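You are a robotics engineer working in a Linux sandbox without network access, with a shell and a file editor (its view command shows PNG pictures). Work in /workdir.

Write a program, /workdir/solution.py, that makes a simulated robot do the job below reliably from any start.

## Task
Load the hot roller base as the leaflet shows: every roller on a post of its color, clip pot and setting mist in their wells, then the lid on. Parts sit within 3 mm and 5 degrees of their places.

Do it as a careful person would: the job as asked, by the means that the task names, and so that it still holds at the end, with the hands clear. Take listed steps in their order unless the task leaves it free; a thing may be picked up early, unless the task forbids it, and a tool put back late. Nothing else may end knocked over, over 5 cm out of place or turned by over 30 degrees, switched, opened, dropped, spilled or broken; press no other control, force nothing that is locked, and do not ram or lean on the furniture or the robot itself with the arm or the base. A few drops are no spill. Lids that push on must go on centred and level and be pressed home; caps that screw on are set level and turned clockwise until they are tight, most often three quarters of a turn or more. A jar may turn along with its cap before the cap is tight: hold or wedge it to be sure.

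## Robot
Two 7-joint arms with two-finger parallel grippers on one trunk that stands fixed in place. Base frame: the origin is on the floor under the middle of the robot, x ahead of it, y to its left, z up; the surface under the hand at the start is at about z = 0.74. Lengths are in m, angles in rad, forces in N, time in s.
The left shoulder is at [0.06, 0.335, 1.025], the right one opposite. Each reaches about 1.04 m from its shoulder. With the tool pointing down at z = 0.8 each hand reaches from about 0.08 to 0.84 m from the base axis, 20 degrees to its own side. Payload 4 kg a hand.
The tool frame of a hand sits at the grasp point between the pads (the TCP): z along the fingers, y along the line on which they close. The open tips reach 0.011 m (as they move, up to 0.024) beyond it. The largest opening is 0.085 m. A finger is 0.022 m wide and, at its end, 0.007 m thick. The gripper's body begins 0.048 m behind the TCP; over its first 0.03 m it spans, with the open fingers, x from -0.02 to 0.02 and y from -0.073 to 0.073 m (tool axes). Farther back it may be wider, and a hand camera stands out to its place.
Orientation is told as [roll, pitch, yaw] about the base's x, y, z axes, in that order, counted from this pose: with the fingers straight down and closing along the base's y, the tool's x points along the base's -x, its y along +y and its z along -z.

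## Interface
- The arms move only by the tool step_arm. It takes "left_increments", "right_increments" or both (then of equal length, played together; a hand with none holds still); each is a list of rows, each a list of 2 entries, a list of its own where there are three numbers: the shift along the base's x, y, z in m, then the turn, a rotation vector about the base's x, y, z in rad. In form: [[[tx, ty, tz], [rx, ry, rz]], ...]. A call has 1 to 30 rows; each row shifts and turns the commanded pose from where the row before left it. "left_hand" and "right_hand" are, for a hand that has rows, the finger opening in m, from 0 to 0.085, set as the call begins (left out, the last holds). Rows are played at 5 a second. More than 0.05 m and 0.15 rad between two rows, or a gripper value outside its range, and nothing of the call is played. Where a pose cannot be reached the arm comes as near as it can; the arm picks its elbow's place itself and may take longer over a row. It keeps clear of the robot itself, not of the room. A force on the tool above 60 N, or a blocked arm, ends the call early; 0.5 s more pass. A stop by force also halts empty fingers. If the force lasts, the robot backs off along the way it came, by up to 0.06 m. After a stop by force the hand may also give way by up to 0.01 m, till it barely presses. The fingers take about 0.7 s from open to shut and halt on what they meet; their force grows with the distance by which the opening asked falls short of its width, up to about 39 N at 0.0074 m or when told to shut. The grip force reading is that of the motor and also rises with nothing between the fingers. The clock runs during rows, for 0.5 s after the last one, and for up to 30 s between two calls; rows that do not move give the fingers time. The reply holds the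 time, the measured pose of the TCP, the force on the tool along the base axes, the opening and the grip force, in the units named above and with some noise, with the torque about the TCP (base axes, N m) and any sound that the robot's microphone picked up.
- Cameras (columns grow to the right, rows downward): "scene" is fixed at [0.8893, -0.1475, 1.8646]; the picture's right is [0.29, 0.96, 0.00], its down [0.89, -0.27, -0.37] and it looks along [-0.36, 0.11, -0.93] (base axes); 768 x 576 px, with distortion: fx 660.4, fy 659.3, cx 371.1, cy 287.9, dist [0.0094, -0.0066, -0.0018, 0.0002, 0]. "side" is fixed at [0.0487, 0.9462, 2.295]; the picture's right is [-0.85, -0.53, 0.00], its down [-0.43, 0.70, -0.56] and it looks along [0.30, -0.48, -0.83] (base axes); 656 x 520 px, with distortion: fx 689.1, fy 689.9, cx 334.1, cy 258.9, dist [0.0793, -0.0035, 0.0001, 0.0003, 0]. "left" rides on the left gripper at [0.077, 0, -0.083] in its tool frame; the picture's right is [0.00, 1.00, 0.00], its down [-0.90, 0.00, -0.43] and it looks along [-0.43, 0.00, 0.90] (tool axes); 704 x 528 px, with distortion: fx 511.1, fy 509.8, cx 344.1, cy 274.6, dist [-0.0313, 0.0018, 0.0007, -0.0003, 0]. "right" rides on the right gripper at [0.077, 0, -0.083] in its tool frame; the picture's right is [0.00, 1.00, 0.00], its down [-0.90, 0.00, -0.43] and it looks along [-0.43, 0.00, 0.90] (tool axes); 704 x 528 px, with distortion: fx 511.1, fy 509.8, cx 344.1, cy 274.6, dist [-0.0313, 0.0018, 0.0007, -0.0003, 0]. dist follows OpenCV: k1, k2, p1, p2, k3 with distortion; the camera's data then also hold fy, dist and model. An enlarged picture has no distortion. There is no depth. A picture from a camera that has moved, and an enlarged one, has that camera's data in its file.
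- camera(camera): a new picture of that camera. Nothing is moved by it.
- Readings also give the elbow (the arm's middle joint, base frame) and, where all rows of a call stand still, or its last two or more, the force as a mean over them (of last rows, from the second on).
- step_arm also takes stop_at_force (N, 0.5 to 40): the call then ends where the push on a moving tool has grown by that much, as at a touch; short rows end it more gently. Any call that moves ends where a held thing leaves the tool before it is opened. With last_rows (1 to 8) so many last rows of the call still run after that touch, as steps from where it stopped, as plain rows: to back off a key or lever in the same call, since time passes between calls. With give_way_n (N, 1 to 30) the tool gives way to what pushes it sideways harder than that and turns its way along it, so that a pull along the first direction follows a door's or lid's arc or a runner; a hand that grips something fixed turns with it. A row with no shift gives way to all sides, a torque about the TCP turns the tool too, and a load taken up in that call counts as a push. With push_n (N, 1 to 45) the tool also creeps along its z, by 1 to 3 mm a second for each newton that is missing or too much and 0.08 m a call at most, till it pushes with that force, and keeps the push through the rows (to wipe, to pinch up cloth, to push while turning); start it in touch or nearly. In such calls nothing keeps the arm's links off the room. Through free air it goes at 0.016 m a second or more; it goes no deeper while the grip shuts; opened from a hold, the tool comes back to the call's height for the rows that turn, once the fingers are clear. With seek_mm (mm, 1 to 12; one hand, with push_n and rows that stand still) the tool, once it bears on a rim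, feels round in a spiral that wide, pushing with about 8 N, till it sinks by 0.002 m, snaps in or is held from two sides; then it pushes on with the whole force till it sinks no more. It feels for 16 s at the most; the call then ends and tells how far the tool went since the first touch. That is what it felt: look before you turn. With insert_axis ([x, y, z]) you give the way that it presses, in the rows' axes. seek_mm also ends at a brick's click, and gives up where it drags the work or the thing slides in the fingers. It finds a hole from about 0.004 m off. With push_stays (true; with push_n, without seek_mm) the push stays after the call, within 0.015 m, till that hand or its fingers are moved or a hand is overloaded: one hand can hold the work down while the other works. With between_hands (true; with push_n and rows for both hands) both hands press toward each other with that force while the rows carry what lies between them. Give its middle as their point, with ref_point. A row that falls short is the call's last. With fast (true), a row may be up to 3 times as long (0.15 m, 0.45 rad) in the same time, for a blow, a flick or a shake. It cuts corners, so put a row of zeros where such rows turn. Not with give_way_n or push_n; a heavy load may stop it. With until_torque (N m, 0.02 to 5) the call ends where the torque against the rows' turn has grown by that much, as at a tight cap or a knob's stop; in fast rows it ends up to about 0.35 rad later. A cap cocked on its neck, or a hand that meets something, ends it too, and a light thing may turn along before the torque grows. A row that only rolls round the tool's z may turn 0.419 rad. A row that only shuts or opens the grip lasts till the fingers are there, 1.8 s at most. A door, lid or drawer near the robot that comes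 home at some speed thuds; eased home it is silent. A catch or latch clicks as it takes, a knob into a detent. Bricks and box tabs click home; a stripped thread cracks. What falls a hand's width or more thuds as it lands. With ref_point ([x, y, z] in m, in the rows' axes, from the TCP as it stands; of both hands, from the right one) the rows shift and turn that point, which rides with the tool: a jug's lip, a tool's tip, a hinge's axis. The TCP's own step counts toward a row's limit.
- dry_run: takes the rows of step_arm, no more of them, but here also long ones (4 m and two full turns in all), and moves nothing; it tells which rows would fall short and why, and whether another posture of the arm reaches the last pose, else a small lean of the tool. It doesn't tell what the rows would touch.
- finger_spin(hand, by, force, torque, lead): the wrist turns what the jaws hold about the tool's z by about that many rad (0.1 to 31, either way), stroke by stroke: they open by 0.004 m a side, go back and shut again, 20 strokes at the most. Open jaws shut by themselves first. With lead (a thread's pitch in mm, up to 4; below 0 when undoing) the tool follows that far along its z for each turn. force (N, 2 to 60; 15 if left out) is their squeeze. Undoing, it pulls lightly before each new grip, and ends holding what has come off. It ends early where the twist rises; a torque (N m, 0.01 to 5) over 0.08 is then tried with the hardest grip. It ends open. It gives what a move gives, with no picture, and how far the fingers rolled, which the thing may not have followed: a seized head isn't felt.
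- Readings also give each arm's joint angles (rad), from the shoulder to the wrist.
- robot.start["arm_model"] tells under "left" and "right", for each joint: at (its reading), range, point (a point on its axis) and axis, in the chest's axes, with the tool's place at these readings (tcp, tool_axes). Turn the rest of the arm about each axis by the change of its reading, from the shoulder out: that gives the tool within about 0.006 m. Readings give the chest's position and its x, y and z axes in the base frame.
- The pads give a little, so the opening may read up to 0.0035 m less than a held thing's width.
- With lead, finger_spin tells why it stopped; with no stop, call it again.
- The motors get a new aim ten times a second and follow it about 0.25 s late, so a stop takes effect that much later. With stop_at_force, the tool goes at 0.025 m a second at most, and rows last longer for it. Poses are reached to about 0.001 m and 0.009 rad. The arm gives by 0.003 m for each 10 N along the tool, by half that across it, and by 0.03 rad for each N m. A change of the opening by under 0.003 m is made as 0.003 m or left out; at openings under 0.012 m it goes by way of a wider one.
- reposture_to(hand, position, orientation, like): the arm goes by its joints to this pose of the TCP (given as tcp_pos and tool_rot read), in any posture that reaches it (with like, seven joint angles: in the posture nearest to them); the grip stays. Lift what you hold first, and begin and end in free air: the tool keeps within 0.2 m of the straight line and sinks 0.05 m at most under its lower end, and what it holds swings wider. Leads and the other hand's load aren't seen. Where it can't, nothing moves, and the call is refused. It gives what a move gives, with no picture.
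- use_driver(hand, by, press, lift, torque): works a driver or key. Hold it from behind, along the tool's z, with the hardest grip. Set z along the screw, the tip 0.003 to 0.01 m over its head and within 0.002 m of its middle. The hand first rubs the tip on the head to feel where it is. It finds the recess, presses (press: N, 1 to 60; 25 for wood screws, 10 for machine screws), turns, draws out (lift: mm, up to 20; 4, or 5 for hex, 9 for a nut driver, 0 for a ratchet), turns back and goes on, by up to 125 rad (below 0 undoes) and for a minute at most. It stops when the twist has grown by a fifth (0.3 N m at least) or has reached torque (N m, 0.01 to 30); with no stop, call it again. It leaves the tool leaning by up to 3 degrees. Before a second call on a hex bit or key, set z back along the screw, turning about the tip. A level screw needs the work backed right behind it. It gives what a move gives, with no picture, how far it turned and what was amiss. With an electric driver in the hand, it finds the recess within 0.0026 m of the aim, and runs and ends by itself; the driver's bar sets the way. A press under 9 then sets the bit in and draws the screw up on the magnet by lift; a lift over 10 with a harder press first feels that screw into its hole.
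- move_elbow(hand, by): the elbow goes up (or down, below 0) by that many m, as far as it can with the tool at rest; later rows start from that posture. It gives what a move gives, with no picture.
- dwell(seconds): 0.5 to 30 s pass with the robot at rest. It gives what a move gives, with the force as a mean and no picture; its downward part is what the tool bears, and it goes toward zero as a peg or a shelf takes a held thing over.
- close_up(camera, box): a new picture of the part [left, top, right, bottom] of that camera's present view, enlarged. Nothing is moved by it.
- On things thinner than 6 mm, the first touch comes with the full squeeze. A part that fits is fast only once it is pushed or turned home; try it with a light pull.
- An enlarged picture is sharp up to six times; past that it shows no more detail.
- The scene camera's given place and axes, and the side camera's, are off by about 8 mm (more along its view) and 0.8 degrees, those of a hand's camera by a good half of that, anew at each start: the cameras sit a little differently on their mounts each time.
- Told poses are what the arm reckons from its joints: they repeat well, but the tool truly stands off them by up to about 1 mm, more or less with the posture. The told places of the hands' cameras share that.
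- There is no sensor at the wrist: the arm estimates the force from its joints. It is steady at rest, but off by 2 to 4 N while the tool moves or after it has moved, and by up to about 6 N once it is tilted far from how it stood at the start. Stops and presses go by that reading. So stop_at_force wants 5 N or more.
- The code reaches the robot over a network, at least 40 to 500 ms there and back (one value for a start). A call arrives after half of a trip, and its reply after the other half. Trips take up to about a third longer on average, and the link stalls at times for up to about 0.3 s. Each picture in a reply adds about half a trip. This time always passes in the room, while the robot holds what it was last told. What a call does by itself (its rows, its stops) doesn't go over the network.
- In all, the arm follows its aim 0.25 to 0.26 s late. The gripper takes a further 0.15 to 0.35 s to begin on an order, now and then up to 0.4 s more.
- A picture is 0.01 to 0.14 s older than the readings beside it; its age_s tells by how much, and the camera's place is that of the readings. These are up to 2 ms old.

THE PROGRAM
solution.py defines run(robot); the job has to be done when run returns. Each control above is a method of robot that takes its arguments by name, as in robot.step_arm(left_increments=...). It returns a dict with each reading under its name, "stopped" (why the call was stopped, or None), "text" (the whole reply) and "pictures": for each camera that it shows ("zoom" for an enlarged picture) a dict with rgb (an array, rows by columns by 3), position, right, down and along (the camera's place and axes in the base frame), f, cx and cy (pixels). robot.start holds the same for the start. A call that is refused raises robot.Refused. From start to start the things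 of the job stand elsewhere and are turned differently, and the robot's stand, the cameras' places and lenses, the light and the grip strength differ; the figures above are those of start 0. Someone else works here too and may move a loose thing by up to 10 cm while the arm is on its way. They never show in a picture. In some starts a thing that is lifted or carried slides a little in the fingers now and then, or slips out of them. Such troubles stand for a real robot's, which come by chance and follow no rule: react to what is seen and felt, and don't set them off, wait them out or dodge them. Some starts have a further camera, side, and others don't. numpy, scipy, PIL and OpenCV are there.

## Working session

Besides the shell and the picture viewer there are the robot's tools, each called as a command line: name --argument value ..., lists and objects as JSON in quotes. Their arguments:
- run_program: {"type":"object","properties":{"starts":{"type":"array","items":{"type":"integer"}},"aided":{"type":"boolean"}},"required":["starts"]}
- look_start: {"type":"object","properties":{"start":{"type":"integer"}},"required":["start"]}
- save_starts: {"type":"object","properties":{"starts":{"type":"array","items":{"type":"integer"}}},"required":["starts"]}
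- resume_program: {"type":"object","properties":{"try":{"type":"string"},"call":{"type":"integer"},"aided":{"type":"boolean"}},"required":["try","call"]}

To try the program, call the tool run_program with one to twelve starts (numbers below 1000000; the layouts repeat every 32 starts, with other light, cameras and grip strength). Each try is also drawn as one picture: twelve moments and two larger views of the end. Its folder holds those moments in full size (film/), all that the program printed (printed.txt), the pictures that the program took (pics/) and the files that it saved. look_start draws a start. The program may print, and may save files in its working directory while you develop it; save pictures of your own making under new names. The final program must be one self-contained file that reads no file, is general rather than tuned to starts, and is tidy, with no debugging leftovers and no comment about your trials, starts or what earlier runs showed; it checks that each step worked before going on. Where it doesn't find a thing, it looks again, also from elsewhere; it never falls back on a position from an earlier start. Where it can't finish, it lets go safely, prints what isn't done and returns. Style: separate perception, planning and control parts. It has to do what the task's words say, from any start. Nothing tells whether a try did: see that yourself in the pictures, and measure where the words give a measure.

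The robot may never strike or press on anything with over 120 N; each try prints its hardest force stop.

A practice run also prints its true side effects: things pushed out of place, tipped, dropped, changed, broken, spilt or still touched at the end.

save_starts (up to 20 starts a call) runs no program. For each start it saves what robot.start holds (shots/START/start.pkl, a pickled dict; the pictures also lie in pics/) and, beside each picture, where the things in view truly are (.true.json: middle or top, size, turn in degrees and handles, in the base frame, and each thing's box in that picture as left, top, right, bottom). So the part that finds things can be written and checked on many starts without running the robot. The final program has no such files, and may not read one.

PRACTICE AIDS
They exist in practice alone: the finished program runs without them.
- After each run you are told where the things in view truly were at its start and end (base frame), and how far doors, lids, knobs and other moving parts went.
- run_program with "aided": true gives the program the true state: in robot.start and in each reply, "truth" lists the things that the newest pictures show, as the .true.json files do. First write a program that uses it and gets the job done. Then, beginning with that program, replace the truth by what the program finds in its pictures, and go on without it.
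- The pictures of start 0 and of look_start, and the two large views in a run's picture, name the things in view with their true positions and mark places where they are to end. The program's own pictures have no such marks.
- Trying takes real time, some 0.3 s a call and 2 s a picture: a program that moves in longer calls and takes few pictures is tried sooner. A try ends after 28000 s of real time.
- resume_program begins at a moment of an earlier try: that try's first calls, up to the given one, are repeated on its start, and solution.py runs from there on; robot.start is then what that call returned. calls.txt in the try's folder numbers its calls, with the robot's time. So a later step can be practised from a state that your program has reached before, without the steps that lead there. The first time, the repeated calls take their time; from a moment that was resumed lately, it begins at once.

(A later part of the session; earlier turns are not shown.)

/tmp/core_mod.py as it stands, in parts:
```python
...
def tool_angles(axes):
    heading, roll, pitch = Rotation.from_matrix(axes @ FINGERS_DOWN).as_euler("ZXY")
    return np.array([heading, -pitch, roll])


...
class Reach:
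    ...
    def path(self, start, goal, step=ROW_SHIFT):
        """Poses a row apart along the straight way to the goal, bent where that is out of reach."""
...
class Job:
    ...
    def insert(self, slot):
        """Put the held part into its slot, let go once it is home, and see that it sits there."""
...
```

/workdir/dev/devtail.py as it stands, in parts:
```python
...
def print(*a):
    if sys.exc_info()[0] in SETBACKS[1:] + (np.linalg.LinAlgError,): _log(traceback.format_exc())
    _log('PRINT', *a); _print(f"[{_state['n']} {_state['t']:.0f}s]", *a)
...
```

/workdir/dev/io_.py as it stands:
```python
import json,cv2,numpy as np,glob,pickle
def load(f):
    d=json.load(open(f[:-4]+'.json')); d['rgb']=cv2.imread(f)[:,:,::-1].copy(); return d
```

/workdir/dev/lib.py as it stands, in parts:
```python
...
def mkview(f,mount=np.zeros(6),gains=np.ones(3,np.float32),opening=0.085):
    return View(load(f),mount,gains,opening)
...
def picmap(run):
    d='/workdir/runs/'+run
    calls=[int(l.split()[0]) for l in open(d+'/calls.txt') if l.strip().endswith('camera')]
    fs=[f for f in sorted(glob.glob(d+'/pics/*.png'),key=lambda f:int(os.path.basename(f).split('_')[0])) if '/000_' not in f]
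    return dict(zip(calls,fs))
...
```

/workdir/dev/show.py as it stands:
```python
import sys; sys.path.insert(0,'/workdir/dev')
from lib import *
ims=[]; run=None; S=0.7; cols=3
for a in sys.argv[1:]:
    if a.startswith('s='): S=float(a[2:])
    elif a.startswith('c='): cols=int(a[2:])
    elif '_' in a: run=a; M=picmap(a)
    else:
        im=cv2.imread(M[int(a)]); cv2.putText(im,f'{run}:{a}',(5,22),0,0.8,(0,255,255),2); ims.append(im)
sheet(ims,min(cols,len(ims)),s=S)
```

run_program --starts '[21,22,23,24,25,26,27,28,29,30,31]' --aided false

```text
start 21: the program ran to its end; ended at 624 s after 422 calls; force stops 0; side effects: none; picture: runs/025_start21/film.png
truly, at the start (base frame, m): hot roller base middle [0.586, 0.066, 0.787], turned -89.0 degrees; large hot roller middle [0.435, 0.496, 0.771], turned -93.0 degrees; large hot roller middle [0.452, 0.373, 0.771], turned 138.0 degrees; large hot roller middle [0.643, 0.27, 0.771], turned -82.0 degrees; large hot roller middle [0.587, 0.502, 0.775], turned -90.0 degrees; medium hot roller middle [0.718, 0.264, 0.771], turned 71.0 degrees; medium hot roller middle [0.527, 0.328, 0.775], turned -90.0 degrees; medium hot roller middle [0.532, 0.464, 0.775], turned -13.0 degrees; medium hot roller middle [0.584, 0.346, 0.775], turned -169.0 degrees; small hot roller middle [0.446, 0.441, 0.771], turned 133.0 degrees; small hot roller middle [0.736, 0.524, 0.775], turned -38.0 degrees; small hot roller middle [0.52, 0.513, 0.775], turned 15.0 degrees; small hot roller middle [0.668, 0.497, 0.775], turned 48.0 degrees; clip pot middle [0.731, 0.445, 0.768], turned 76.0 degrees; setting mist middle [0.606, 0.431, 0.78], turned 17.0 degrees; roller set lid middle [0.601, -0.3, 0.794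], turned -92.0 degrees
truly, at the end (base frame, m): hot roller base middle [0.586, 0.066, 0.787], turned -89.0 degrees; large hot roller middle [0.638, 0.178, 0.817], turned -177.0 degrees; large hot roller middle [0.64, 0.122, 0.817], turned 42.0 degrees; large hot roller middle [0.642, 0.01, 0.817], turned -105.0 degrees; large hot roller middle [0.641, 0.066, 0.817], turned -147.0 degrees; medium hot roller middle [0.586, 0.009, 0.817], turned 46.0 degrees; medium hot roller middle [0.583, 0.177, 0.817], turned -129.0 degrees; medium hot roller middle [0.585, 0.065, 0.817], turned -26.0 degrees; medium hot roller middle [0.584, 0.121, 0.817], turned 147.0 degrees; small hot roller middle [0.528, 0.177, 0.817], turned 63.0 degrees; small hot roller middle [0.53, 0.12, 0.817], turned -79.0 degrees; small hot roller middle [0.53, 0.065, 0.817], turned -36.0 degrees; small hot roller middle [0.531, 0.008, 0.817], turned -2.0 degrees; clip pot middle [0.622, -0.048, 0.798], turned 122.0 degrees; setting mist middle [0.551, -0.048, 0.81], turned -81.0 degrees; roller set lid middle [0.586, 0.066, 0.828], turned -89.0 degrees
The base is loaded and the lid is on.

start 22: the program ran to its end; ended at 598 s after 404 calls; force stops 0; side effects: none; picture: runs/025_start22/film.png
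truly, at the start (base frame, m): hot roller base middle [0.6, -0.038, 0.787], turned -167.0 degrees; large hot roller middle [0.484, 0.216, 0.771], turned 103.0 degrees; large hot roller middle [0.489, 0.295, 0.771], turned 135.0 degrees; large hot roller middle [0.697, 0.178, 0.775], turned -90.0 degrees; large hot roller middle [0.64, 0.245, 0.775], turned 106.0 degrees; medium hot roller middle [0.697, 0.294, 0.775], turned -90.0 degrees; medium hot roller middle [0.638, 0.188, 0.775], turned 11.0 degrees; medium hot roller middle [0.633, 0.352, 0.775], turned 144.0 degrees; medium hot roller middle [0.561, 0.371, 0.775], turned -15.0 degrees; small hot roller middle [0.584, 0.267, 0.775], turned 113.0 degrees; small hot roller middle [0.697, 0.352, 0.775], turned -90.0 degrees; small hot roller middle [0.483, 0.378, 0.771], turned -101.0 degrees; small hot roller middle [0.697, 0.236, 0.775], turned -90.0 degrees; clip pot middle [0.763, 0.315, 0.768], turned -90.0 degrees; setting mist middle [0.772, 0.213, 0.78], turned 173.0 degrees; roller set lid middle [0.576, -0.4, 0.794], turned -135.0 degrees
truly, at the end (base frame, m): hot roller base middle [0.6, -0.038, 0.787], turned -167.0 degrees; large hot roller middle [0.667, -0.079, 0.817], turned 94.0 degrees; large hot roller middle [0.722, -0.067, 0.817], turned 109.0 degrees; large hot roller middle [0.612, -0.091, 0.817], turned -69.0 degrees; large hot roller middle [0.557, -0.104, 0.817], turned 129.0 degrees; medium hot roller middle [0.654, -0.025, 0.817], turned -173.0 degrees; medium hot roller middle [0.71, -0.013, 0.817], turned -18.0 degrees; medium hot roller middle [0.6, -0.037, 0.817], turned 108.0 degrees; medium hot roller middle [0.545, -0.05, 0.817], turned -57.0 degrees; small hot roller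 middle [0.587, 0.016, 0.817], turned 89.0 degrees; small hot roller middle [0.642, 0.029, 0.817], turned -119.0 degrees; small hot roller middle [0.533, 0.004, 0.817], turned -152.0 degrees; small hot roller middle [0.697, 0.041, 0.817], turned -110.0 degrees; clip pot middle [0.496, -0.096, 0.798], turned -103.0 degrees; setting mist middle [0.481, -0.027, 0.81], turned 152.0 degrees; roller set lid middle [0.6, -0.038, 0.828], turned -167.0 degrees
The base is loaded and the lid is on.

start 23: the program ran to its end; ended at 661 s after 420 calls; force stops 0; side effects: none; picture: runs/025_start23/film.png
truly, at the start (base frame, m): hot roller base middle [0.678, -0.01, 0.787], turned 179.0 degrees; large hot roller middle [0.687, 0.236, 0.775], turned -90.0 degrees; large hot roller middle [0.522, 0.246, 0.771], turned -35.0 degrees; large hot roller middle [0.747, 0.178, 0.775], turned -90.0 degrees; large hot roller middle [0.553, 0.313, 0.771], turned -54.0 degrees; medium hot roller middle [0.694, 0.118, 0.771], turned 80.0 degrees; medium hot roller middle [0.614, 0.231, 0.775], turned 6.0 degrees; medium hot roller middle [0.667, 0.343, 0.775], turned 135.0 degrees; medium hot roller middle [0.534, 0.183, 0.771], turned -54.0 degrees; small hot roller middle [0.617, 0.299, 0.775], turned -68.0 degrees; small hot roller middle [0.758, 0.271, 0.775], turned -114.0 degrees; small hot roller middle [0.687, 0.294, 0.775], turned -90.0 degrees; small hot roller middle [0.831, 0.169, 0.775], turned -111.0 degrees; clip pot middle [0.813, 0.315, 0.768], turned -90.0 degrees; setting mist middle [0.836, 0.227, 0.78], turned 116.0 degrees; roller set lid middle [0.64, -0.367, 0.794], turned -3.0 degrees
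truly, at the end (base frame, m): hot roller base middle [0.678, -0.01, 0.787], turned 179.0 degrees; large hot roller middle [0.622, -0.065, 0.817], turned -82.0 degrees; large hot roller middle [0.734, -0.067, 0.817], turned -45.0 degrees; large hot roller middle [0.79, -0.067, 0.817], turned -116.0 degrees; large hot roller middle [0.678, -0.066, 0.817], turned -84.0 degrees; medium hot roller middle [0.791, -0.012, 0.817], turned 74.0 degrees; medium hot roller middle [0.735, -0.011, 0.817], turned -35.0 degrees; medium hot roller middle [0.679, -0.011, 0.817], turned 130.0 degrees; medium hot roller middle [0.623, -0.01, 0.817], turned -88.0 degrees; small hot roller middle [0.735, 0.044, 0.817], turned -108.0 degrees; small hot roller middle [0.679, 0.044, 0.817], turned -153.0 degrees; small hot roller middle [0.791, 0.043, 0.817], turned -128.0 degrees; small hot roller middle [0.624, 0.046, 0.817], turned -176.0 degrees; clip pot middle [0.564, -0.043, 0.798], turned -120.0 degrees; setting mist middle [0.566, 0.027, 0.81], turned 93.0 degrees; roller set lid middle [0.678, -0.012, 0.828], turned -1.0 degrees
The base is loaded and the lid is on.

start 24: the program ran to its end; ended at 622 s after 407 calls; force stops 0; side effects: none; picture: runs/025_start24/film.png
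truly, at the start (base frame, m): hot roller base middle [0.561, -0.089, 0.787], turned -99.0 degrees; large hot roller middle [0.573, 0.287, 0.775], turned 59.0 degrees; large hot roller middle [0.427, 0.244, 0.771], turned 87.0 degrees; large hot roller middle [0.682, 0.225, 0.775], turned -158.0 degrees; large hot roller middle [0.587, 0.352, 0.775], turned -90.0 degrees; medium hot roller middle [0.524, 0.123, 0.771], turned -56.0 degrees; medium hot roller middle [0.527, 0.178, 0.775], turned -90.0 degrees; medium hot roller middle [0.433, 0.366, 0.771], turned 83.0 degrees; medium hot roller middle [0.437, 0.183, 0.771], turned -137.0 degrees; small hot roller middle [0.58, 0.158, 0.775], turned 118.0 degrees; small hot roller middle [0.641, 0.334, 0.775], turned -19.0 degrees; small hot roller middle [0.451, 0.295, 0.771], turned -80.0 degrees; small hot roller middle [0.706, 0.369, 0.775], turned -14.0 degrees; clip pot middle [0.713, 0.315, 0.768], turned -90.0 degrees; setting mist middle [0.706, 0.163, 0.78], turned 98.0 degrees; roller set lid middle [0.604, -0.446, 0.794], turned -93.0 degrees
truly, at the end (base frame, m): hot roller base middle [0.561, -0.089, 0.787], turned -99.0 degrees; large hot roller middle [0.625, -0.043, 0.817], turned 6.0 degrees; large hot roller middle [0.608, -0.153, 0.817], turned 99.0 degrees; large hot roller middle [0.633, 0.012, 0.817], turned -177.0 degrees; large hot roller middle [0.616, -0.098, 0.817], turned -165.0 degrees; medium hot roller middle [0.562, -0.09, 0.817], turned -81.0 degrees; medium hot roller middle [0.57, -0.034, 0.817], turned -38.0 degrees; medium hot roller middle [0.553, -0.144, 0.817], turned 34.0 degrees; medium hot roller middle [0.579, 0.021, 0.817], turned -176.0 degrees; small hot roller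 middle [0.524, 0.03, 0.817], turned 104.0 degrees; small hot roller middle [0.516, -0.026, 0.817], turned -10.0 degrees; small hot roller middle [0.507, -0.081, 0.817], turned -162.0 degrees; small hot roller middle [0.498, -0.137, 0.817], turned -134.0 degrees; clip pot middle [0.578, -0.207, 0.798], turned 171.0 degrees; setting mist middle [0.509, -0.195, 0.81], turned 21.0 degrees; roller set lid middle [0.56, -0.088, 0.828], turned 81.0 degrees
The base is loaded and the lid is on.

start 25: the program ran to its end; ended at 624 s after 408 calls; force stops 0; side effects: none; picture: runs/025_start25/film.png
truly, at the start (base frame, m): hot roller base middle [0.511, 0.01, 0.787], turned 30.0 degrees; large hot roller middle [0.587, 0.336, 0.775], turned -90.0 degrees; large hot roller middle [0.53, 0.43, 0.775], turned -109.0 degrees; large hot roller middle [0.647, 0.278, 0.775], turned -90.0 degrees; large hot roller middle [0.451, 0.464, 0.771], turned 95.0 degrees; medium hot roller middle [0.71, 0.47, 0.775], turned 19.0 degrees; medium hot roller middle [0.527, 0.278, 0.775], turned -90.0 degrees; medium hot roller middle [0.589, 0.261, 0.775], turned -88.0 degrees; medium hot roller middle [0.472, 0.327, 0.771], turned -123.0 degrees; small hot roller middle [0.527, 0.336, 0.775], turned -90.0 degrees; small hot roller middle [0.696, 0.367, 0.775], turned -165.0 degrees; small hot roller middle [0.443, 0.39, 0.771], turned 114.0 degrees; small hot roller middle [0.665, 0.213, 0.771], turned -90.0 degrees; clip pot middle [0.731, 0.285, 0.768], turned -12.0 degrees; setting mist middle [0.623, 0.391, 0.78], turned 141.0 degrees; roller set lid middle [0.535, -0.351, 0.794], turned 151.0 degrees
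truly, at the end (base frame, m): hot roller base middle [0.511, 0.01, 0.787], turned 30.0 degrees; large hot roller middle [0.387, 0.003, 0.817], turned -95.0 degrees; large hot roller middle [0.436, 0.03, 0.817], turned -125.0 degrees; large hot roller middle [0.533, 0.085, 0.817], turned -113.0 degrees; large hot roller middle [0.483, 0.057, 0.817], turned 42.0 degrees; medium hot roller middle [0.56, 0.037, 0.817], turned -25.0 degrees; medium hot roller middle [0.463, -0.019, 0.817], turned -115.0 degrees; medium hot roller middle [0.511, 0.01, 0.817], turned -97.0 degrees; medium hot roller middle [0.414, -0.046, 0.817], turned 157.0 degrees; small hot roller middle [0.49, -0.066, 0.817], turned -139.0 degrees; small hot roller middle [0.587, -0.011, 0.817], turned 159.0 degrees; small hot roller middle [0.441, -0.094, 0.817], turned 19.0 degrees; small hot roller middle [0.539, -0.038, 0.817], turned -115.0 degrees; clip pot middle [0.592, 0.095, 0.798], turned 12.0 degrees; setting mist middle [0.627, 0.034, 0.81], turned 152.0 degrees; roller set lid middle [0.51, 0.01, 0.828], turned -151.0 degrees
The base is loaded and the lid is on.

start 26: the program ran to its end; ended at 1095 s after 727 calls; force stops 0; side effects: none; picture: runs/025_start26/film.png
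truly, at the start (base frame, m): hot roller base middle [0.6, -0.074, 0.787], turned 170.0 degrees; large hot roller middle [0.637, 0.24, 0.775], turned -90.0 degrees; large hot roller middle [0.485, 0.246, 0.771], turned -21.0 degrees; large hot roller middle [0.75, 0.175, 0.775], turned -180.0 degrees; large hot roller middle [0.578, 0.282, 0.775], turned 109.0 degrees; medium hot roller middle [0.697, 0.298, 0.775], turned -90.0 degrees; medium hot roller middle [0.472, 0.352, 0.771], turned 61.0 degrees; medium hot roller middle [0.577, 0.356, 0.775], turned -90.0 degrees; medium hot roller middle [0.637, 0.182, 0.775], turned -90.0 degrees; small hot roller middle [0.577, 0.196, 0.775], turned -21.0 degrees; small hot roller middle [0.767, 0.375, 0.775], turned 42.0 degrees; small hot roller middle [0.483, 0.163, 0.771], turned 18.0 degrees; small hot roller middle [0.64, 0.111, 0.771], turned 24.0 degrees; clip pot middle [0.763, 0.32, 0.768], turned -90.0 degrees; setting mist middle [0.746, 0.26, 0.78], turned -106.0 degrees; roller set lid middle [0.645, -0.382, 0.794], turned -94.0 degrees
truly, at the end (base frame, m): hot roller base middle [0.6, -0.074, 0.787], turned 170.0 degrees; large hot roller middle [0.536, -0.118, 0.817], turned -89.0 degrees; large hot roller middle [0.59, -0.128, 0.817], turned -51.0 degrees; large hot roller middle [0.7, -0.148, 0.817], turned 156.0 degrees; large hot roller middle [0.645, -0.138, 0.817], turned 75.0 degrees; medium hot roller middle [0.656, -0.084, 0.817], turned -146.0 degrees; medium hot roller middle [0.545, -0.064, 0.817], turned -61.0 degrees; medium hot roller middle [0.601, -0.074, 0.817], turned -154.0 degrees; medium hot roller middle [0.711, -0.094, 0.817], turned -139.0 degrees; small hot roller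 middle [0.72, -0.04, 0.817], turned -70.0 degrees; small hot roller middle [0.555, -0.009, 0.817], turned -67.0 degrees; small hot roller middle [0.611, -0.02, 0.817], turned 23.0 degrees; small hot roller middle [0.665, -0.03, 0.817], turned -12.0 degrees; clip pot middle [0.482, -0.087, 0.798], turned -179.0 degrees; setting mist middle [0.437, 0.232, 0.776], turned -101.0 degrees; roller set lid middle [0.645, -0.382, 0.794], turned -94.0 degrees
the setting mist: it slipped out of the fingers; trying again
the setting mist: it is not where it was seen; trying again
the setting mist: it is not where it was seen; trying again
the setting mist: it is not where it was seen; trying again
the setting mist: it is not where it was seen; trying again
the setting mist: it is not where it was seen; trying again
the setting mist: it is not where it was seen; trying again
the setting mist: it is not where it was seen; trying again
Giving up: the setting mist did not work out.
Not done: 1 x setting mist, lid

start 27: the program ran to its end; ended at 644 s after 418 calls; force stops 0; side effects: none; picture: runs/025_start27/film.png
truly, at the start (base frame, m): hot roller base middle [0.546, -0.134, 0.787], turned 164.0 degrees; large hot roller middle [0.587, 0.236, 0.775], turned -90.0 degrees; large hot roller middle [0.446, 0.263, 0.771], turned 73.0 degrees; large hot roller middle [0.666, 0.161, 0.775], turned -11.0 degrees; large hot roller middle [0.587, 0.352, 0.775], turned -90.0 degrees; medium hot roller middle [0.657, 0.106, 0.771], turned 15.0 degrees; medium hot roller middle [0.527, 0.178, 0.775], turned -90.0 degrees; medium hot roller middle [0.422, 0.159, 0.771], turned -78.0 degrees; medium hot roller middle [0.42, 0.363, 0.771], turned -16.0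 degrees; small hot roller middle [0.524, 0.342, 0.775], turned -26.0 degrees; small hot roller middle [0.647, 0.352, 0.775], turned -90.0 degrees; small hot roller middle [0.587, 0.294, 0.775], turned -90.0 degrees; small hot roller middle [0.588, 0.107, 0.771], turned -75.0 degrees; clip pot middle [0.713, 0.315, 0.768], turned -90.0 degrees; setting mist middle [0.737, 0.248, 0.78], turned 117.0 degrees; roller set lid middle [0.535, -0.454, 0.794], turned -24.0 degrees
truly, at the end (base frame, m): hot roller base middle [0.546, -0.134, 0.787], turned 164.0 degrees; large hot roller middle [0.639, -0.217, 0.817], turned -89.0 degrees; large hot roller middle [0.478, -0.171, 0.817], turned -39.0 degrees; large hot roller middle [0.532, -0.187, 0.817], turned 1.0 degrees; large hot roller middle [0.585, -0.203, 0.817], turned -178.0 degrees; medium hot roller middle [0.6, -0.15, 0.817], turned -31.0 degrees; medium hot roller middle [0.654, -0.165, 0.817], turned -136.0 degrees; medium hot roller middle [0.492, -0.119, 0.817], turned -147.0 degrees; medium hot roller middle [0.547, -0.135, 0.817], turned -139.0 degrees; small hot roller middle [0.508, -0.066, 0.817], turned -83.0 degrees; small hot roller middle [0.669, -0.112, 0.817], turned -148.0 degrees; small hot roller middle [0.615, -0.096, 0.817], turned -143.0 degrees; small hot roller middle [0.561, -0.081, 0.817], turned -76.0 degrees; clip pot middle [0.428, -0.136, 0.798], turned -135.0 degrees; setting mist middle [0.447, -0.068, 0.81], turned 79.0 degrees; roller set lid middle [0.545, -0.135, 0.828], turned -16.0 degrees
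The base is loaded and the lid is on.

start 28: the program ran to its end; ended at 1702 s after 942 calls; force stops 0; side effects: none; picture: runs/025_start28/film.png
truly, at the start (base frame, m): hot roller base middle [0.651, -0.008, 0.787], turned 159.0 degrees; large hot roller middle [0.614, 0.337, 0.775], turned 104.0 degrees; large hot roller middle [0.627, 0.394, 0.775], turned -90.0 degrees; large hot roller middle [0.747, 0.278, 0.775], turned -90.0 degrees; large hot roller middle [0.526, 0.39, 0.771], turned 31.0 degrees; medium hot roller middle [0.827, 0.27, 0.775], turned 43.0 degrees; medium hot roller middle [0.662, 0.27, 0.775], turned 173.0 degrees; medium hot roller middle [0.55, 0.472, 0.771], turned 5.0 degrees; medium hot roller middle [0.533, 0.25, 0.771], turned 179.0 degrees; small hot roller middle [0.641, 0.461, 0.775], turned -77.0 degrees; small hot roller middle [0.738, 0.381, 0.775], turned -123.0 degrees; small hot roller middle [0.687, 0.394, 0.775], turned -90.0 degrees; small hot roller middle [0.747, 0.336, 0.775], turned -90.0 degrees; clip pot middle [0.813, 0.415, 0.768], turned -90.0 degrees; setting mist middle [0.81, 0.356, 0.78], turned -129.0 degrees; roller set lid middle [0.631, -0.331, 0.794], turned 25.0 degrees
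truly, at the end (base frame, m): hot roller base middle [0.651, -0.008, 0.787], turned 159.0 degrees; large hot roller middle [0.631, -0.06, 0.817], turned 69.0 degrees; large hot roller middle [0.684, -0.08, 0.817], turned -160.0 degrees; large hot roller middle [0.579, -0.04, 0.817], turned -161.0 degrees; large hot roller middle [0.736, -0.1, 0.817], turned -9.0 degrees; medium hot roller middle [0.599, 0.011, 0.817], turned -24.0 degrees; medium hot roller middle [0.756, -0.049, 0.817], turned 105.0 degrees; medium hot roller middle [0.703, -0.029, 0.817], turned -81.0 degrees; medium hot roller middle [0.651, -0.009, 0.817], turned 121.0 degrees; small hot roller middle [0.723, 0.023, 0.817], turned -125.0 degrees; small hot roller middle [0.671, 0.044, 0.817], turned -137.0 degrees; small hot roller middle [0.776, 0.003, 0.817], turned -130.0 degrees; small hot roller middle [0.619, 0.063, 0.817], turned -151.0 degrees; clip pot middle [0.816, 0.419, 0.768], turned -86.0 degrees; setting mist middle [0.81, 0.356, 0.78], turned -129.0 degrees; roller set lid middle [0.631, -0.331, 0.794], turned 25.0 degrees
the clip pot: it does not go in; trying again
the clip pot: it does not go in; trying again
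the clip pot: it does not go in; trying again
the clip pot: it does not go in; trying again
the clip pot: it does not go in; trying again
the clip pot: it does not go in; trying again
the clip pot: it does not go in; trying again
the clip pot: it does not go in; trying again
Giving up: the clip pot did not work out.
Not done: 1 x clip pot, 1 x setting mist, lid

start 29: the program ran to its end; ended at 630 s after 403 calls; force stops 0; side effects: none; picture: runs/025_start29/film.png
truly, at the start (base frame, m): hot roller base middle [0.635, 0.03, 0.787], turned 161.0 degrees; large hot roller middle [0.587, 0.277, 0.775], turned -21.0 degrees; large hot roller middle [0.577, 0.344, 0.775], turned -90.0 degrees; large hot roller middle [0.78, 0.212, 0.775], turned -108.0 degrees; large hot roller middle [0.637, 0.402, 0.775], turned -90.0 degrees; medium hot roller middle [0.697, 0.344, 0.775], turned -90.0 degrees; medium hot roller middle [0.474, 0.366, 0.771], turned -154.0 degrees; medium hot roller middle [0.584, 0.413, 0.775], turned -59.0 degrees; medium hot roller middle [0.614, 0.209, 0.775], turned 146.0 degrees; small hot roller middle [0.473, 0.217, 0.771], turned 166.0 degrees; small hot roller middle [0.647, 0.345, 0.775], turned -18.0 degrees; small hot roller middle [0.497, 0.419, 0.771], turned 27.0 degrees; small hot roller middle [0.745, 0.326, 0.775], turned -143.0 degrees; clip pot middle [0.76, 0.399, 0.768], turned 99.0 degrees; setting mist middle [0.659, 0.279, 0.78], turned -83.0 degrees; roller set lid middle [0.666, -0.325, 0.794], turned -59.0 degrees
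truly, at the end (base frame, m): hot roller base middle [0.635, 0.03, 0.787], turned 161.0 degrees; large hot roller middle [0.67, -0.041, 0.817], turned -46.0 degrees; large hot roller middle [0.724, -0.058, 0.817], turned -121.0 degrees; large hot roller middle [0.618, -0.023, 0.817], turned -131.0 degrees; large hot roller middle [0.564, -0.005, 0.817], turned -96.0 degrees; medium hot roller middle [0.742, -0.006, 0.817], turned -177.0 degrees; medium hot roller middle [0.582, 0.048, 0.817], turned 113.0 degrees; medium hot roller middle [0.635, 0.029, 0.817], turned -136.0 degrees; medium hot roller middle [0.688, 0.012, 0.817], turned 92.0 degrees; small hot roller middle [0.6, 0.1, 0.817], turned 154.0 degrees; small hot roller middle [0.705, 0.065, 0.817], turned -38.0 degrees; small hot roller middle [0.652, 0.082, 0.817], turned -12.0 degrees; small hot roller middle [0.758, 0.047, 0.817], turned 156.0 degrees; clip pot middle [0.516, 0.033, 0.798], turned 62.0 degrees; setting mist middle [0.539, 0.1, 0.81], turned -105.0 degrees; roller set lid middle [0.635, 0.029, 0.828], turned -19.0 degrees
The base is loaded and the lid is on.

start 30: the program ran to its end; ended at 547 s after 393 calls; force stops 0; side effects: none; picture: runs/025_start30/film.png
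truly, at the start (base frame, m): hot roller base middle [0.554, -0.003, 0.787], turned 18.0 degrees; large hot roller middle [0.593, 0.333, 0.775], turned -39.0 degrees; large hot roller middle [0.577, 0.394, 0.775], turned -90.0 degrees; large hot roller middle [0.697, 0.278, 0.775], turned -90.0 degrees; large hot roller middle [0.484, 0.284, 0.771], turned 9.0 degrees; medium hot roller middle [0.679, 0.224, 0.771], turned 60.0 degrees; medium hot roller middle [0.577, 0.278, 0.775], turned -90.0 degrees; medium hot roller middle [0.638, 0.47, 0.775], turned -119.0 degrees; medium hot roller middle [0.475, 0.479, 0.771], turned -13.0 degrees; small hot roller middle [0.526, 0.352, 0.771], turned -26.0 degrees; small hot roller middle [0.692, 0.466, 0.775], turned 120.0 degrees; small hot roller middle [0.627, 0.423, 0.775], turned 161.0 degrees; small hot roller middle [0.759, 0.26, 0.775], turned 61.0 degrees; clip pot middle [0.714, 0.398, 0.768], turned -52.0 degrees; setting mist middle [0.711, 0.33, 0.78], turned 71.0 degrees; roller set lid middle [0.58, -0.399, 0.794], turned -174.0 degrees
truly, at the end (base frame, m): hot roller base middle [0.554, -0.003, 0.787], turned 18.0 degrees; large hot roller middle [0.431, 0.015, 0.817], turned -85.0 degrees; large hot roller middle [0.484, 0.033, 0.817], turned -173.0 degrees; large hot roller middle [0.537, 0.049, 0.817], turned -146.0 degrees; large hot roller middle [0.591, 0.066, 0.817], turned -11.0 degrees; medium hot roller middle [0.607, 0.014, 0.817], turned 35.0 degrees; medium hot roller middle [0.448, -0.037, 0.817], turned -117.0 degrees; medium hot roller middle [0.554, -0.002, 0.817], turned 168.0 degrees; medium hot roller middle [0.5, -0.019, 0.817], turned -66.0 degrees; small hot roller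 middle [0.518, -0.072, 0.817], turned -71.0 degrees; small hot roller middle [0.624, -0.038, 0.817], turned 74.0 degrees; small hot roller middle [0.572, -0.055, 0.817], turned 115.0 degrees; small hot roller middle [0.464, -0.09, 0.817], turned 21.0 degrees; clip pot middle [0.65, 0.064, 0.798], turned -93.0 degrees; setting mist middle [0.672, -0.003, 0.81], turned 77.0 degrees; roller set lid middle [0.554, -0.002, 0.828], turned -162.0 degrees
The base is loaded and the lid is on.

start 31: the program ran to its end; ended at 621 s after 404 calls; force stops 0; side effects: none; picture: runs/025_start31/film.png
truly, at the start (base frame, m): hot roller base middle [0.578, 0.067, 0.787], turned 130.0 degrees; large hot roller middle [0.448, 0.363, 0.771], turned 118.0 degrees; large hot roller middle [0.527, 0.494, 0.775], turned -90.0 degrees; large hot roller middle [0.708, 0.39, 0.775], turned 78.0 degrees; large hot roller middle [0.443, 0.548, 0.771], turned -13.0 degrees; medium hot roller middle [0.647, 0.494, 0.775], turned -90.0 degrees; medium hot roller middle [0.432, 0.438, 0.771], turned 41.0 degrees; medium hot roller middle [0.575, 0.554, 0.775], turned 144.0 degrees; medium hot roller middle [0.588, 0.436, 0.775], turned 68.0 degrees; small hot roller middle [0.527, 0.436, 0.775], turned -90.0 degrees; small hot roller middle [0.647, 0.552, 0.775], turned -90.0 degrees; small hot roller middle [0.513, 0.54, 0.775], turned -101.0 degrees; small hot roller middle [0.591, 0.314, 0.771], turned -86.0 degrees; clip pot middle [0.731, 0.519, 0.768], turned 24.0 degrees; setting mist middle [0.678, 0.313, 0.776], turned 128.0 degrees; roller set lid middle [0.614, -0.274, 0.794], turned -3.0 degrees
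truly, at the end (base frame, m): hot roller base middle [0.578, 0.067, 0.787], turned 130.0 degrees; large hot roller middle [0.536, 0.031, 0.817], turned 42.0 degrees; large hot roller middle [0.5, 0.074, 0.817], turned 170.0 degrees; large hot roller middle [0.572, -0.011, 0.817], turned 48.0 degrees; large hot roller middle [0.608, -0.054, 0.817], turned -78.0 degrees; medium hot roller middle [0.65, -0.019, 0.817], turned -90.0 degrees; medium hot roller middle [0.578, 0.067, 0.817], turned -16.0 degrees; medium hot roller middle [0.614, 0.025, 0.817], turned 121.0 degrees; medium hot roller middle [0.542, 0.109, 0.817], turned 57.0 degrees; small hot roller middle [0.621, 0.103, 0.817], turned -101.0 degrees; small hot roller middle [0.693, 0.017, 0.817], turned -106.0 degrees; small hot roller middle [0.656, 0.06, 0.817], turned -120.0 degrees; small hot roller middle [0.584, 0.146, 0.817], turned -81.0 degrees; clip pot middle [0.479, 0.132, 0.798], turned -18.0 degrees; setting mist middle [0.533, 0.177, 0.81], turned 111.0 degrees; roller set lid middle [0.578, 0.067, 0.828], turned -50.0 degrees
The base is loaded and the lid is on.
```

View /workdir/runs/025_start28/film.png

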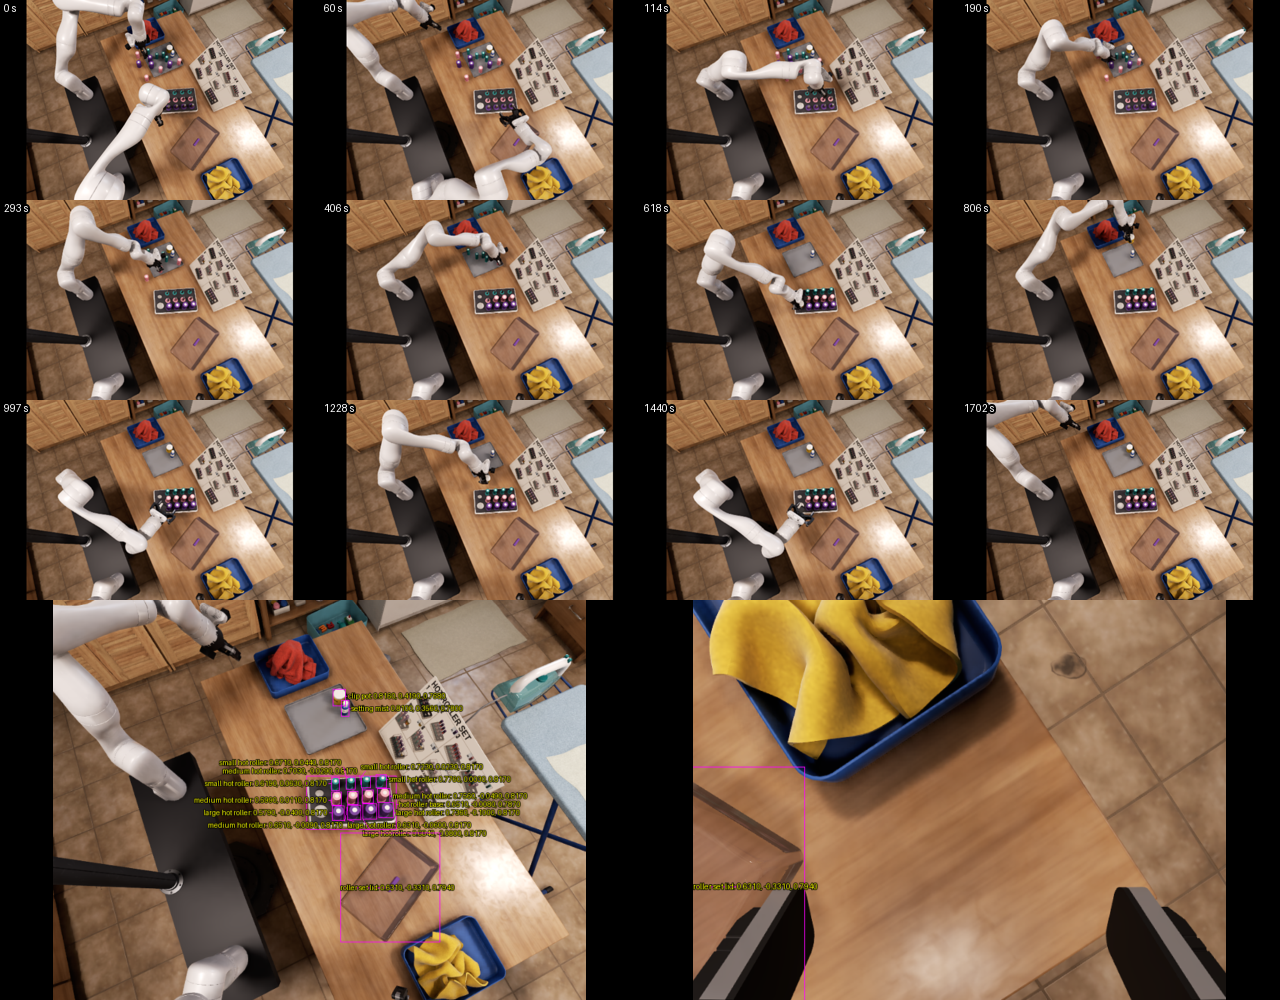

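```bash
cd /workdir && python3 - <<'EOF'
import sys; sys.path.insert(0,'/workdir/dev')
from lib import *
M=picmap('025_start28'); print([n for n in M if n>320][:60])
M=picmap('025_start26'); print([n for n in M if n>330][:110])
EOF
```

```text
[324, 327, 329, 331, 334, 336, 340, 343, 346, 352, 355, 358, 364, 366, 369, 372, 376, 379, 390, 393, 396, 400, 402, 404, 407, 409, 414, 417, 420, 424, 427, 430, 436, 438, 441, 444, 450, 452, 455, 466, 470, 473, 478, 480, 482, 485, 487, 493, 496, 499, 504, 507, 510, 516, 518, 521, 524, 530, 532, 535]
[332, 333, 337, 340, 342, 344, 349, 352, 356, 360, 364, 366, 370, 387, 390, 392, 396, 398, 402, 404, 408, 410, 414, 416, 420, 422, 426, 428, 432, 434, 438, 440, 444, 446, 450, 452, 456, 458, 462, 464, 468, 470, 474, 476, 480, 482, 486, 488, 492, 494, 498, 500, 504, 506, 510, 512, 516, 518, 522, 524, 528, 530, 534, 536, 540, 542, 546, 548, 552, 554, 558, 560, 564, 566, 570, 572, 576, 578, 582, 584, 588, 590, 594, 596, 600, 602, 606, 608, 612, 614, 618, 620, 624, 626, 630, 632, 636, 638, 642, 644, 648, 650, 654, 656, 660, 662, 666, 668, 672, 674]
```

```bash
cd /workdir && python3 dev/show.py 025_start28 331 334 336 340 343 346 352 355 358 s=0.62 c=3 && cp dev/t.png dev/t2.png && python3 dev/show.py 025_start26 387 390 392 396 398 402 404 408 410 s=0.62 c=3; python3 - <<'EOF'
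import sys; sys.path.insert(0,'/workdir/dev')
from lib import *
for run,ns in (('025_start28',[331,334,336,340,343,346,352,355,358,364,366,369]),('025_start26',[364,366,370,387,390,392,396,398,402,404,408,410])):
    M=picmap(run)
    for n in ns:
        v=mkview(M[n]); print(run,n,(v.tool.p*1000).round(1),np.degrees(tool_angles(v.tool.R)).round(1))
EOF
```

```text
025_start28 331 [814.6 415.  786.6] [-44.2  24.9  -0.3]
025_start28 334 [814.2 414.3 913.7] [-44.2  24.9  -0.3]
025_start28 336 [493.6  28.3 913.7] [-35.2  24.9  -0.3]
025_start28 340 [ 5.338e+02 -1.000e-01  8.171e+02] [-35.2  24.8  -0.4]
025_start28 343 [637.7 126.  901.5] [-35.2  24.7  -0.3]
025_start28 346 [493.9  30.6 912.2] [-35.4  24.7  -0.1]
025_start28 352 [5.342e+02 1.000e-01 8.168e+02] [-35.4  25.1  -0.2]
025_start28 355 [750.4  83.4 902.3] [-35.4  25.3  -0.4]
025_start28 358 [491.7  28.7 913.8] [-35.3  25.   -0. ]
025_start28 364 [ 5.329e+02 -3.000e-01  8.168e+02] [-35.3  24.9  -0.5]
025_start28 366 [ 5.331e+02 -7.000e-01  8.162e+02] [-35.2  25.2  -0.2]
025_start28 369 [637.9 124.8 900.5] [-35.3  25.1  -0.1]
025_start26 364 [ 464.8  360.2 1069.4] [-0.2 10.2 -0.3]
025_start26 366 [ 4.6550e+02 -4.0000e-01  1.0689e+03] [-0.1  9.9  0.1]
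025_start26 370 [739.2 189.4 843.5] [-88.6 -15.1  11.2]
025_start26 387 [ 409.6  240.6 1050.8] [-15.1  25.2   0.2]
025_start26 390 [437.9 233.9 874.5] [24.9 25.  -0.1]
025_start26 392 [437.3 232.8 845.9] [24.9 25.  -0.1]
025_start26 396 [435.7 233.7 874.2] [25.3 25.1  0.1]
025_start26 398 [437.1 233.7 846.1] [24.8 25.   0.2]
025_start26 402 [436.  233.4 873.9] [25.3 24.8 -0.2]
025_start26 404 [437.4 233.2 845.8] [24.8 25.   0.2]
025_start26 408 [437.2 233.  874.5] [24.9 25.   0.1]
025_start26 410 [437.  233.8 845.9] [24.9 24.8 -0.3]
```

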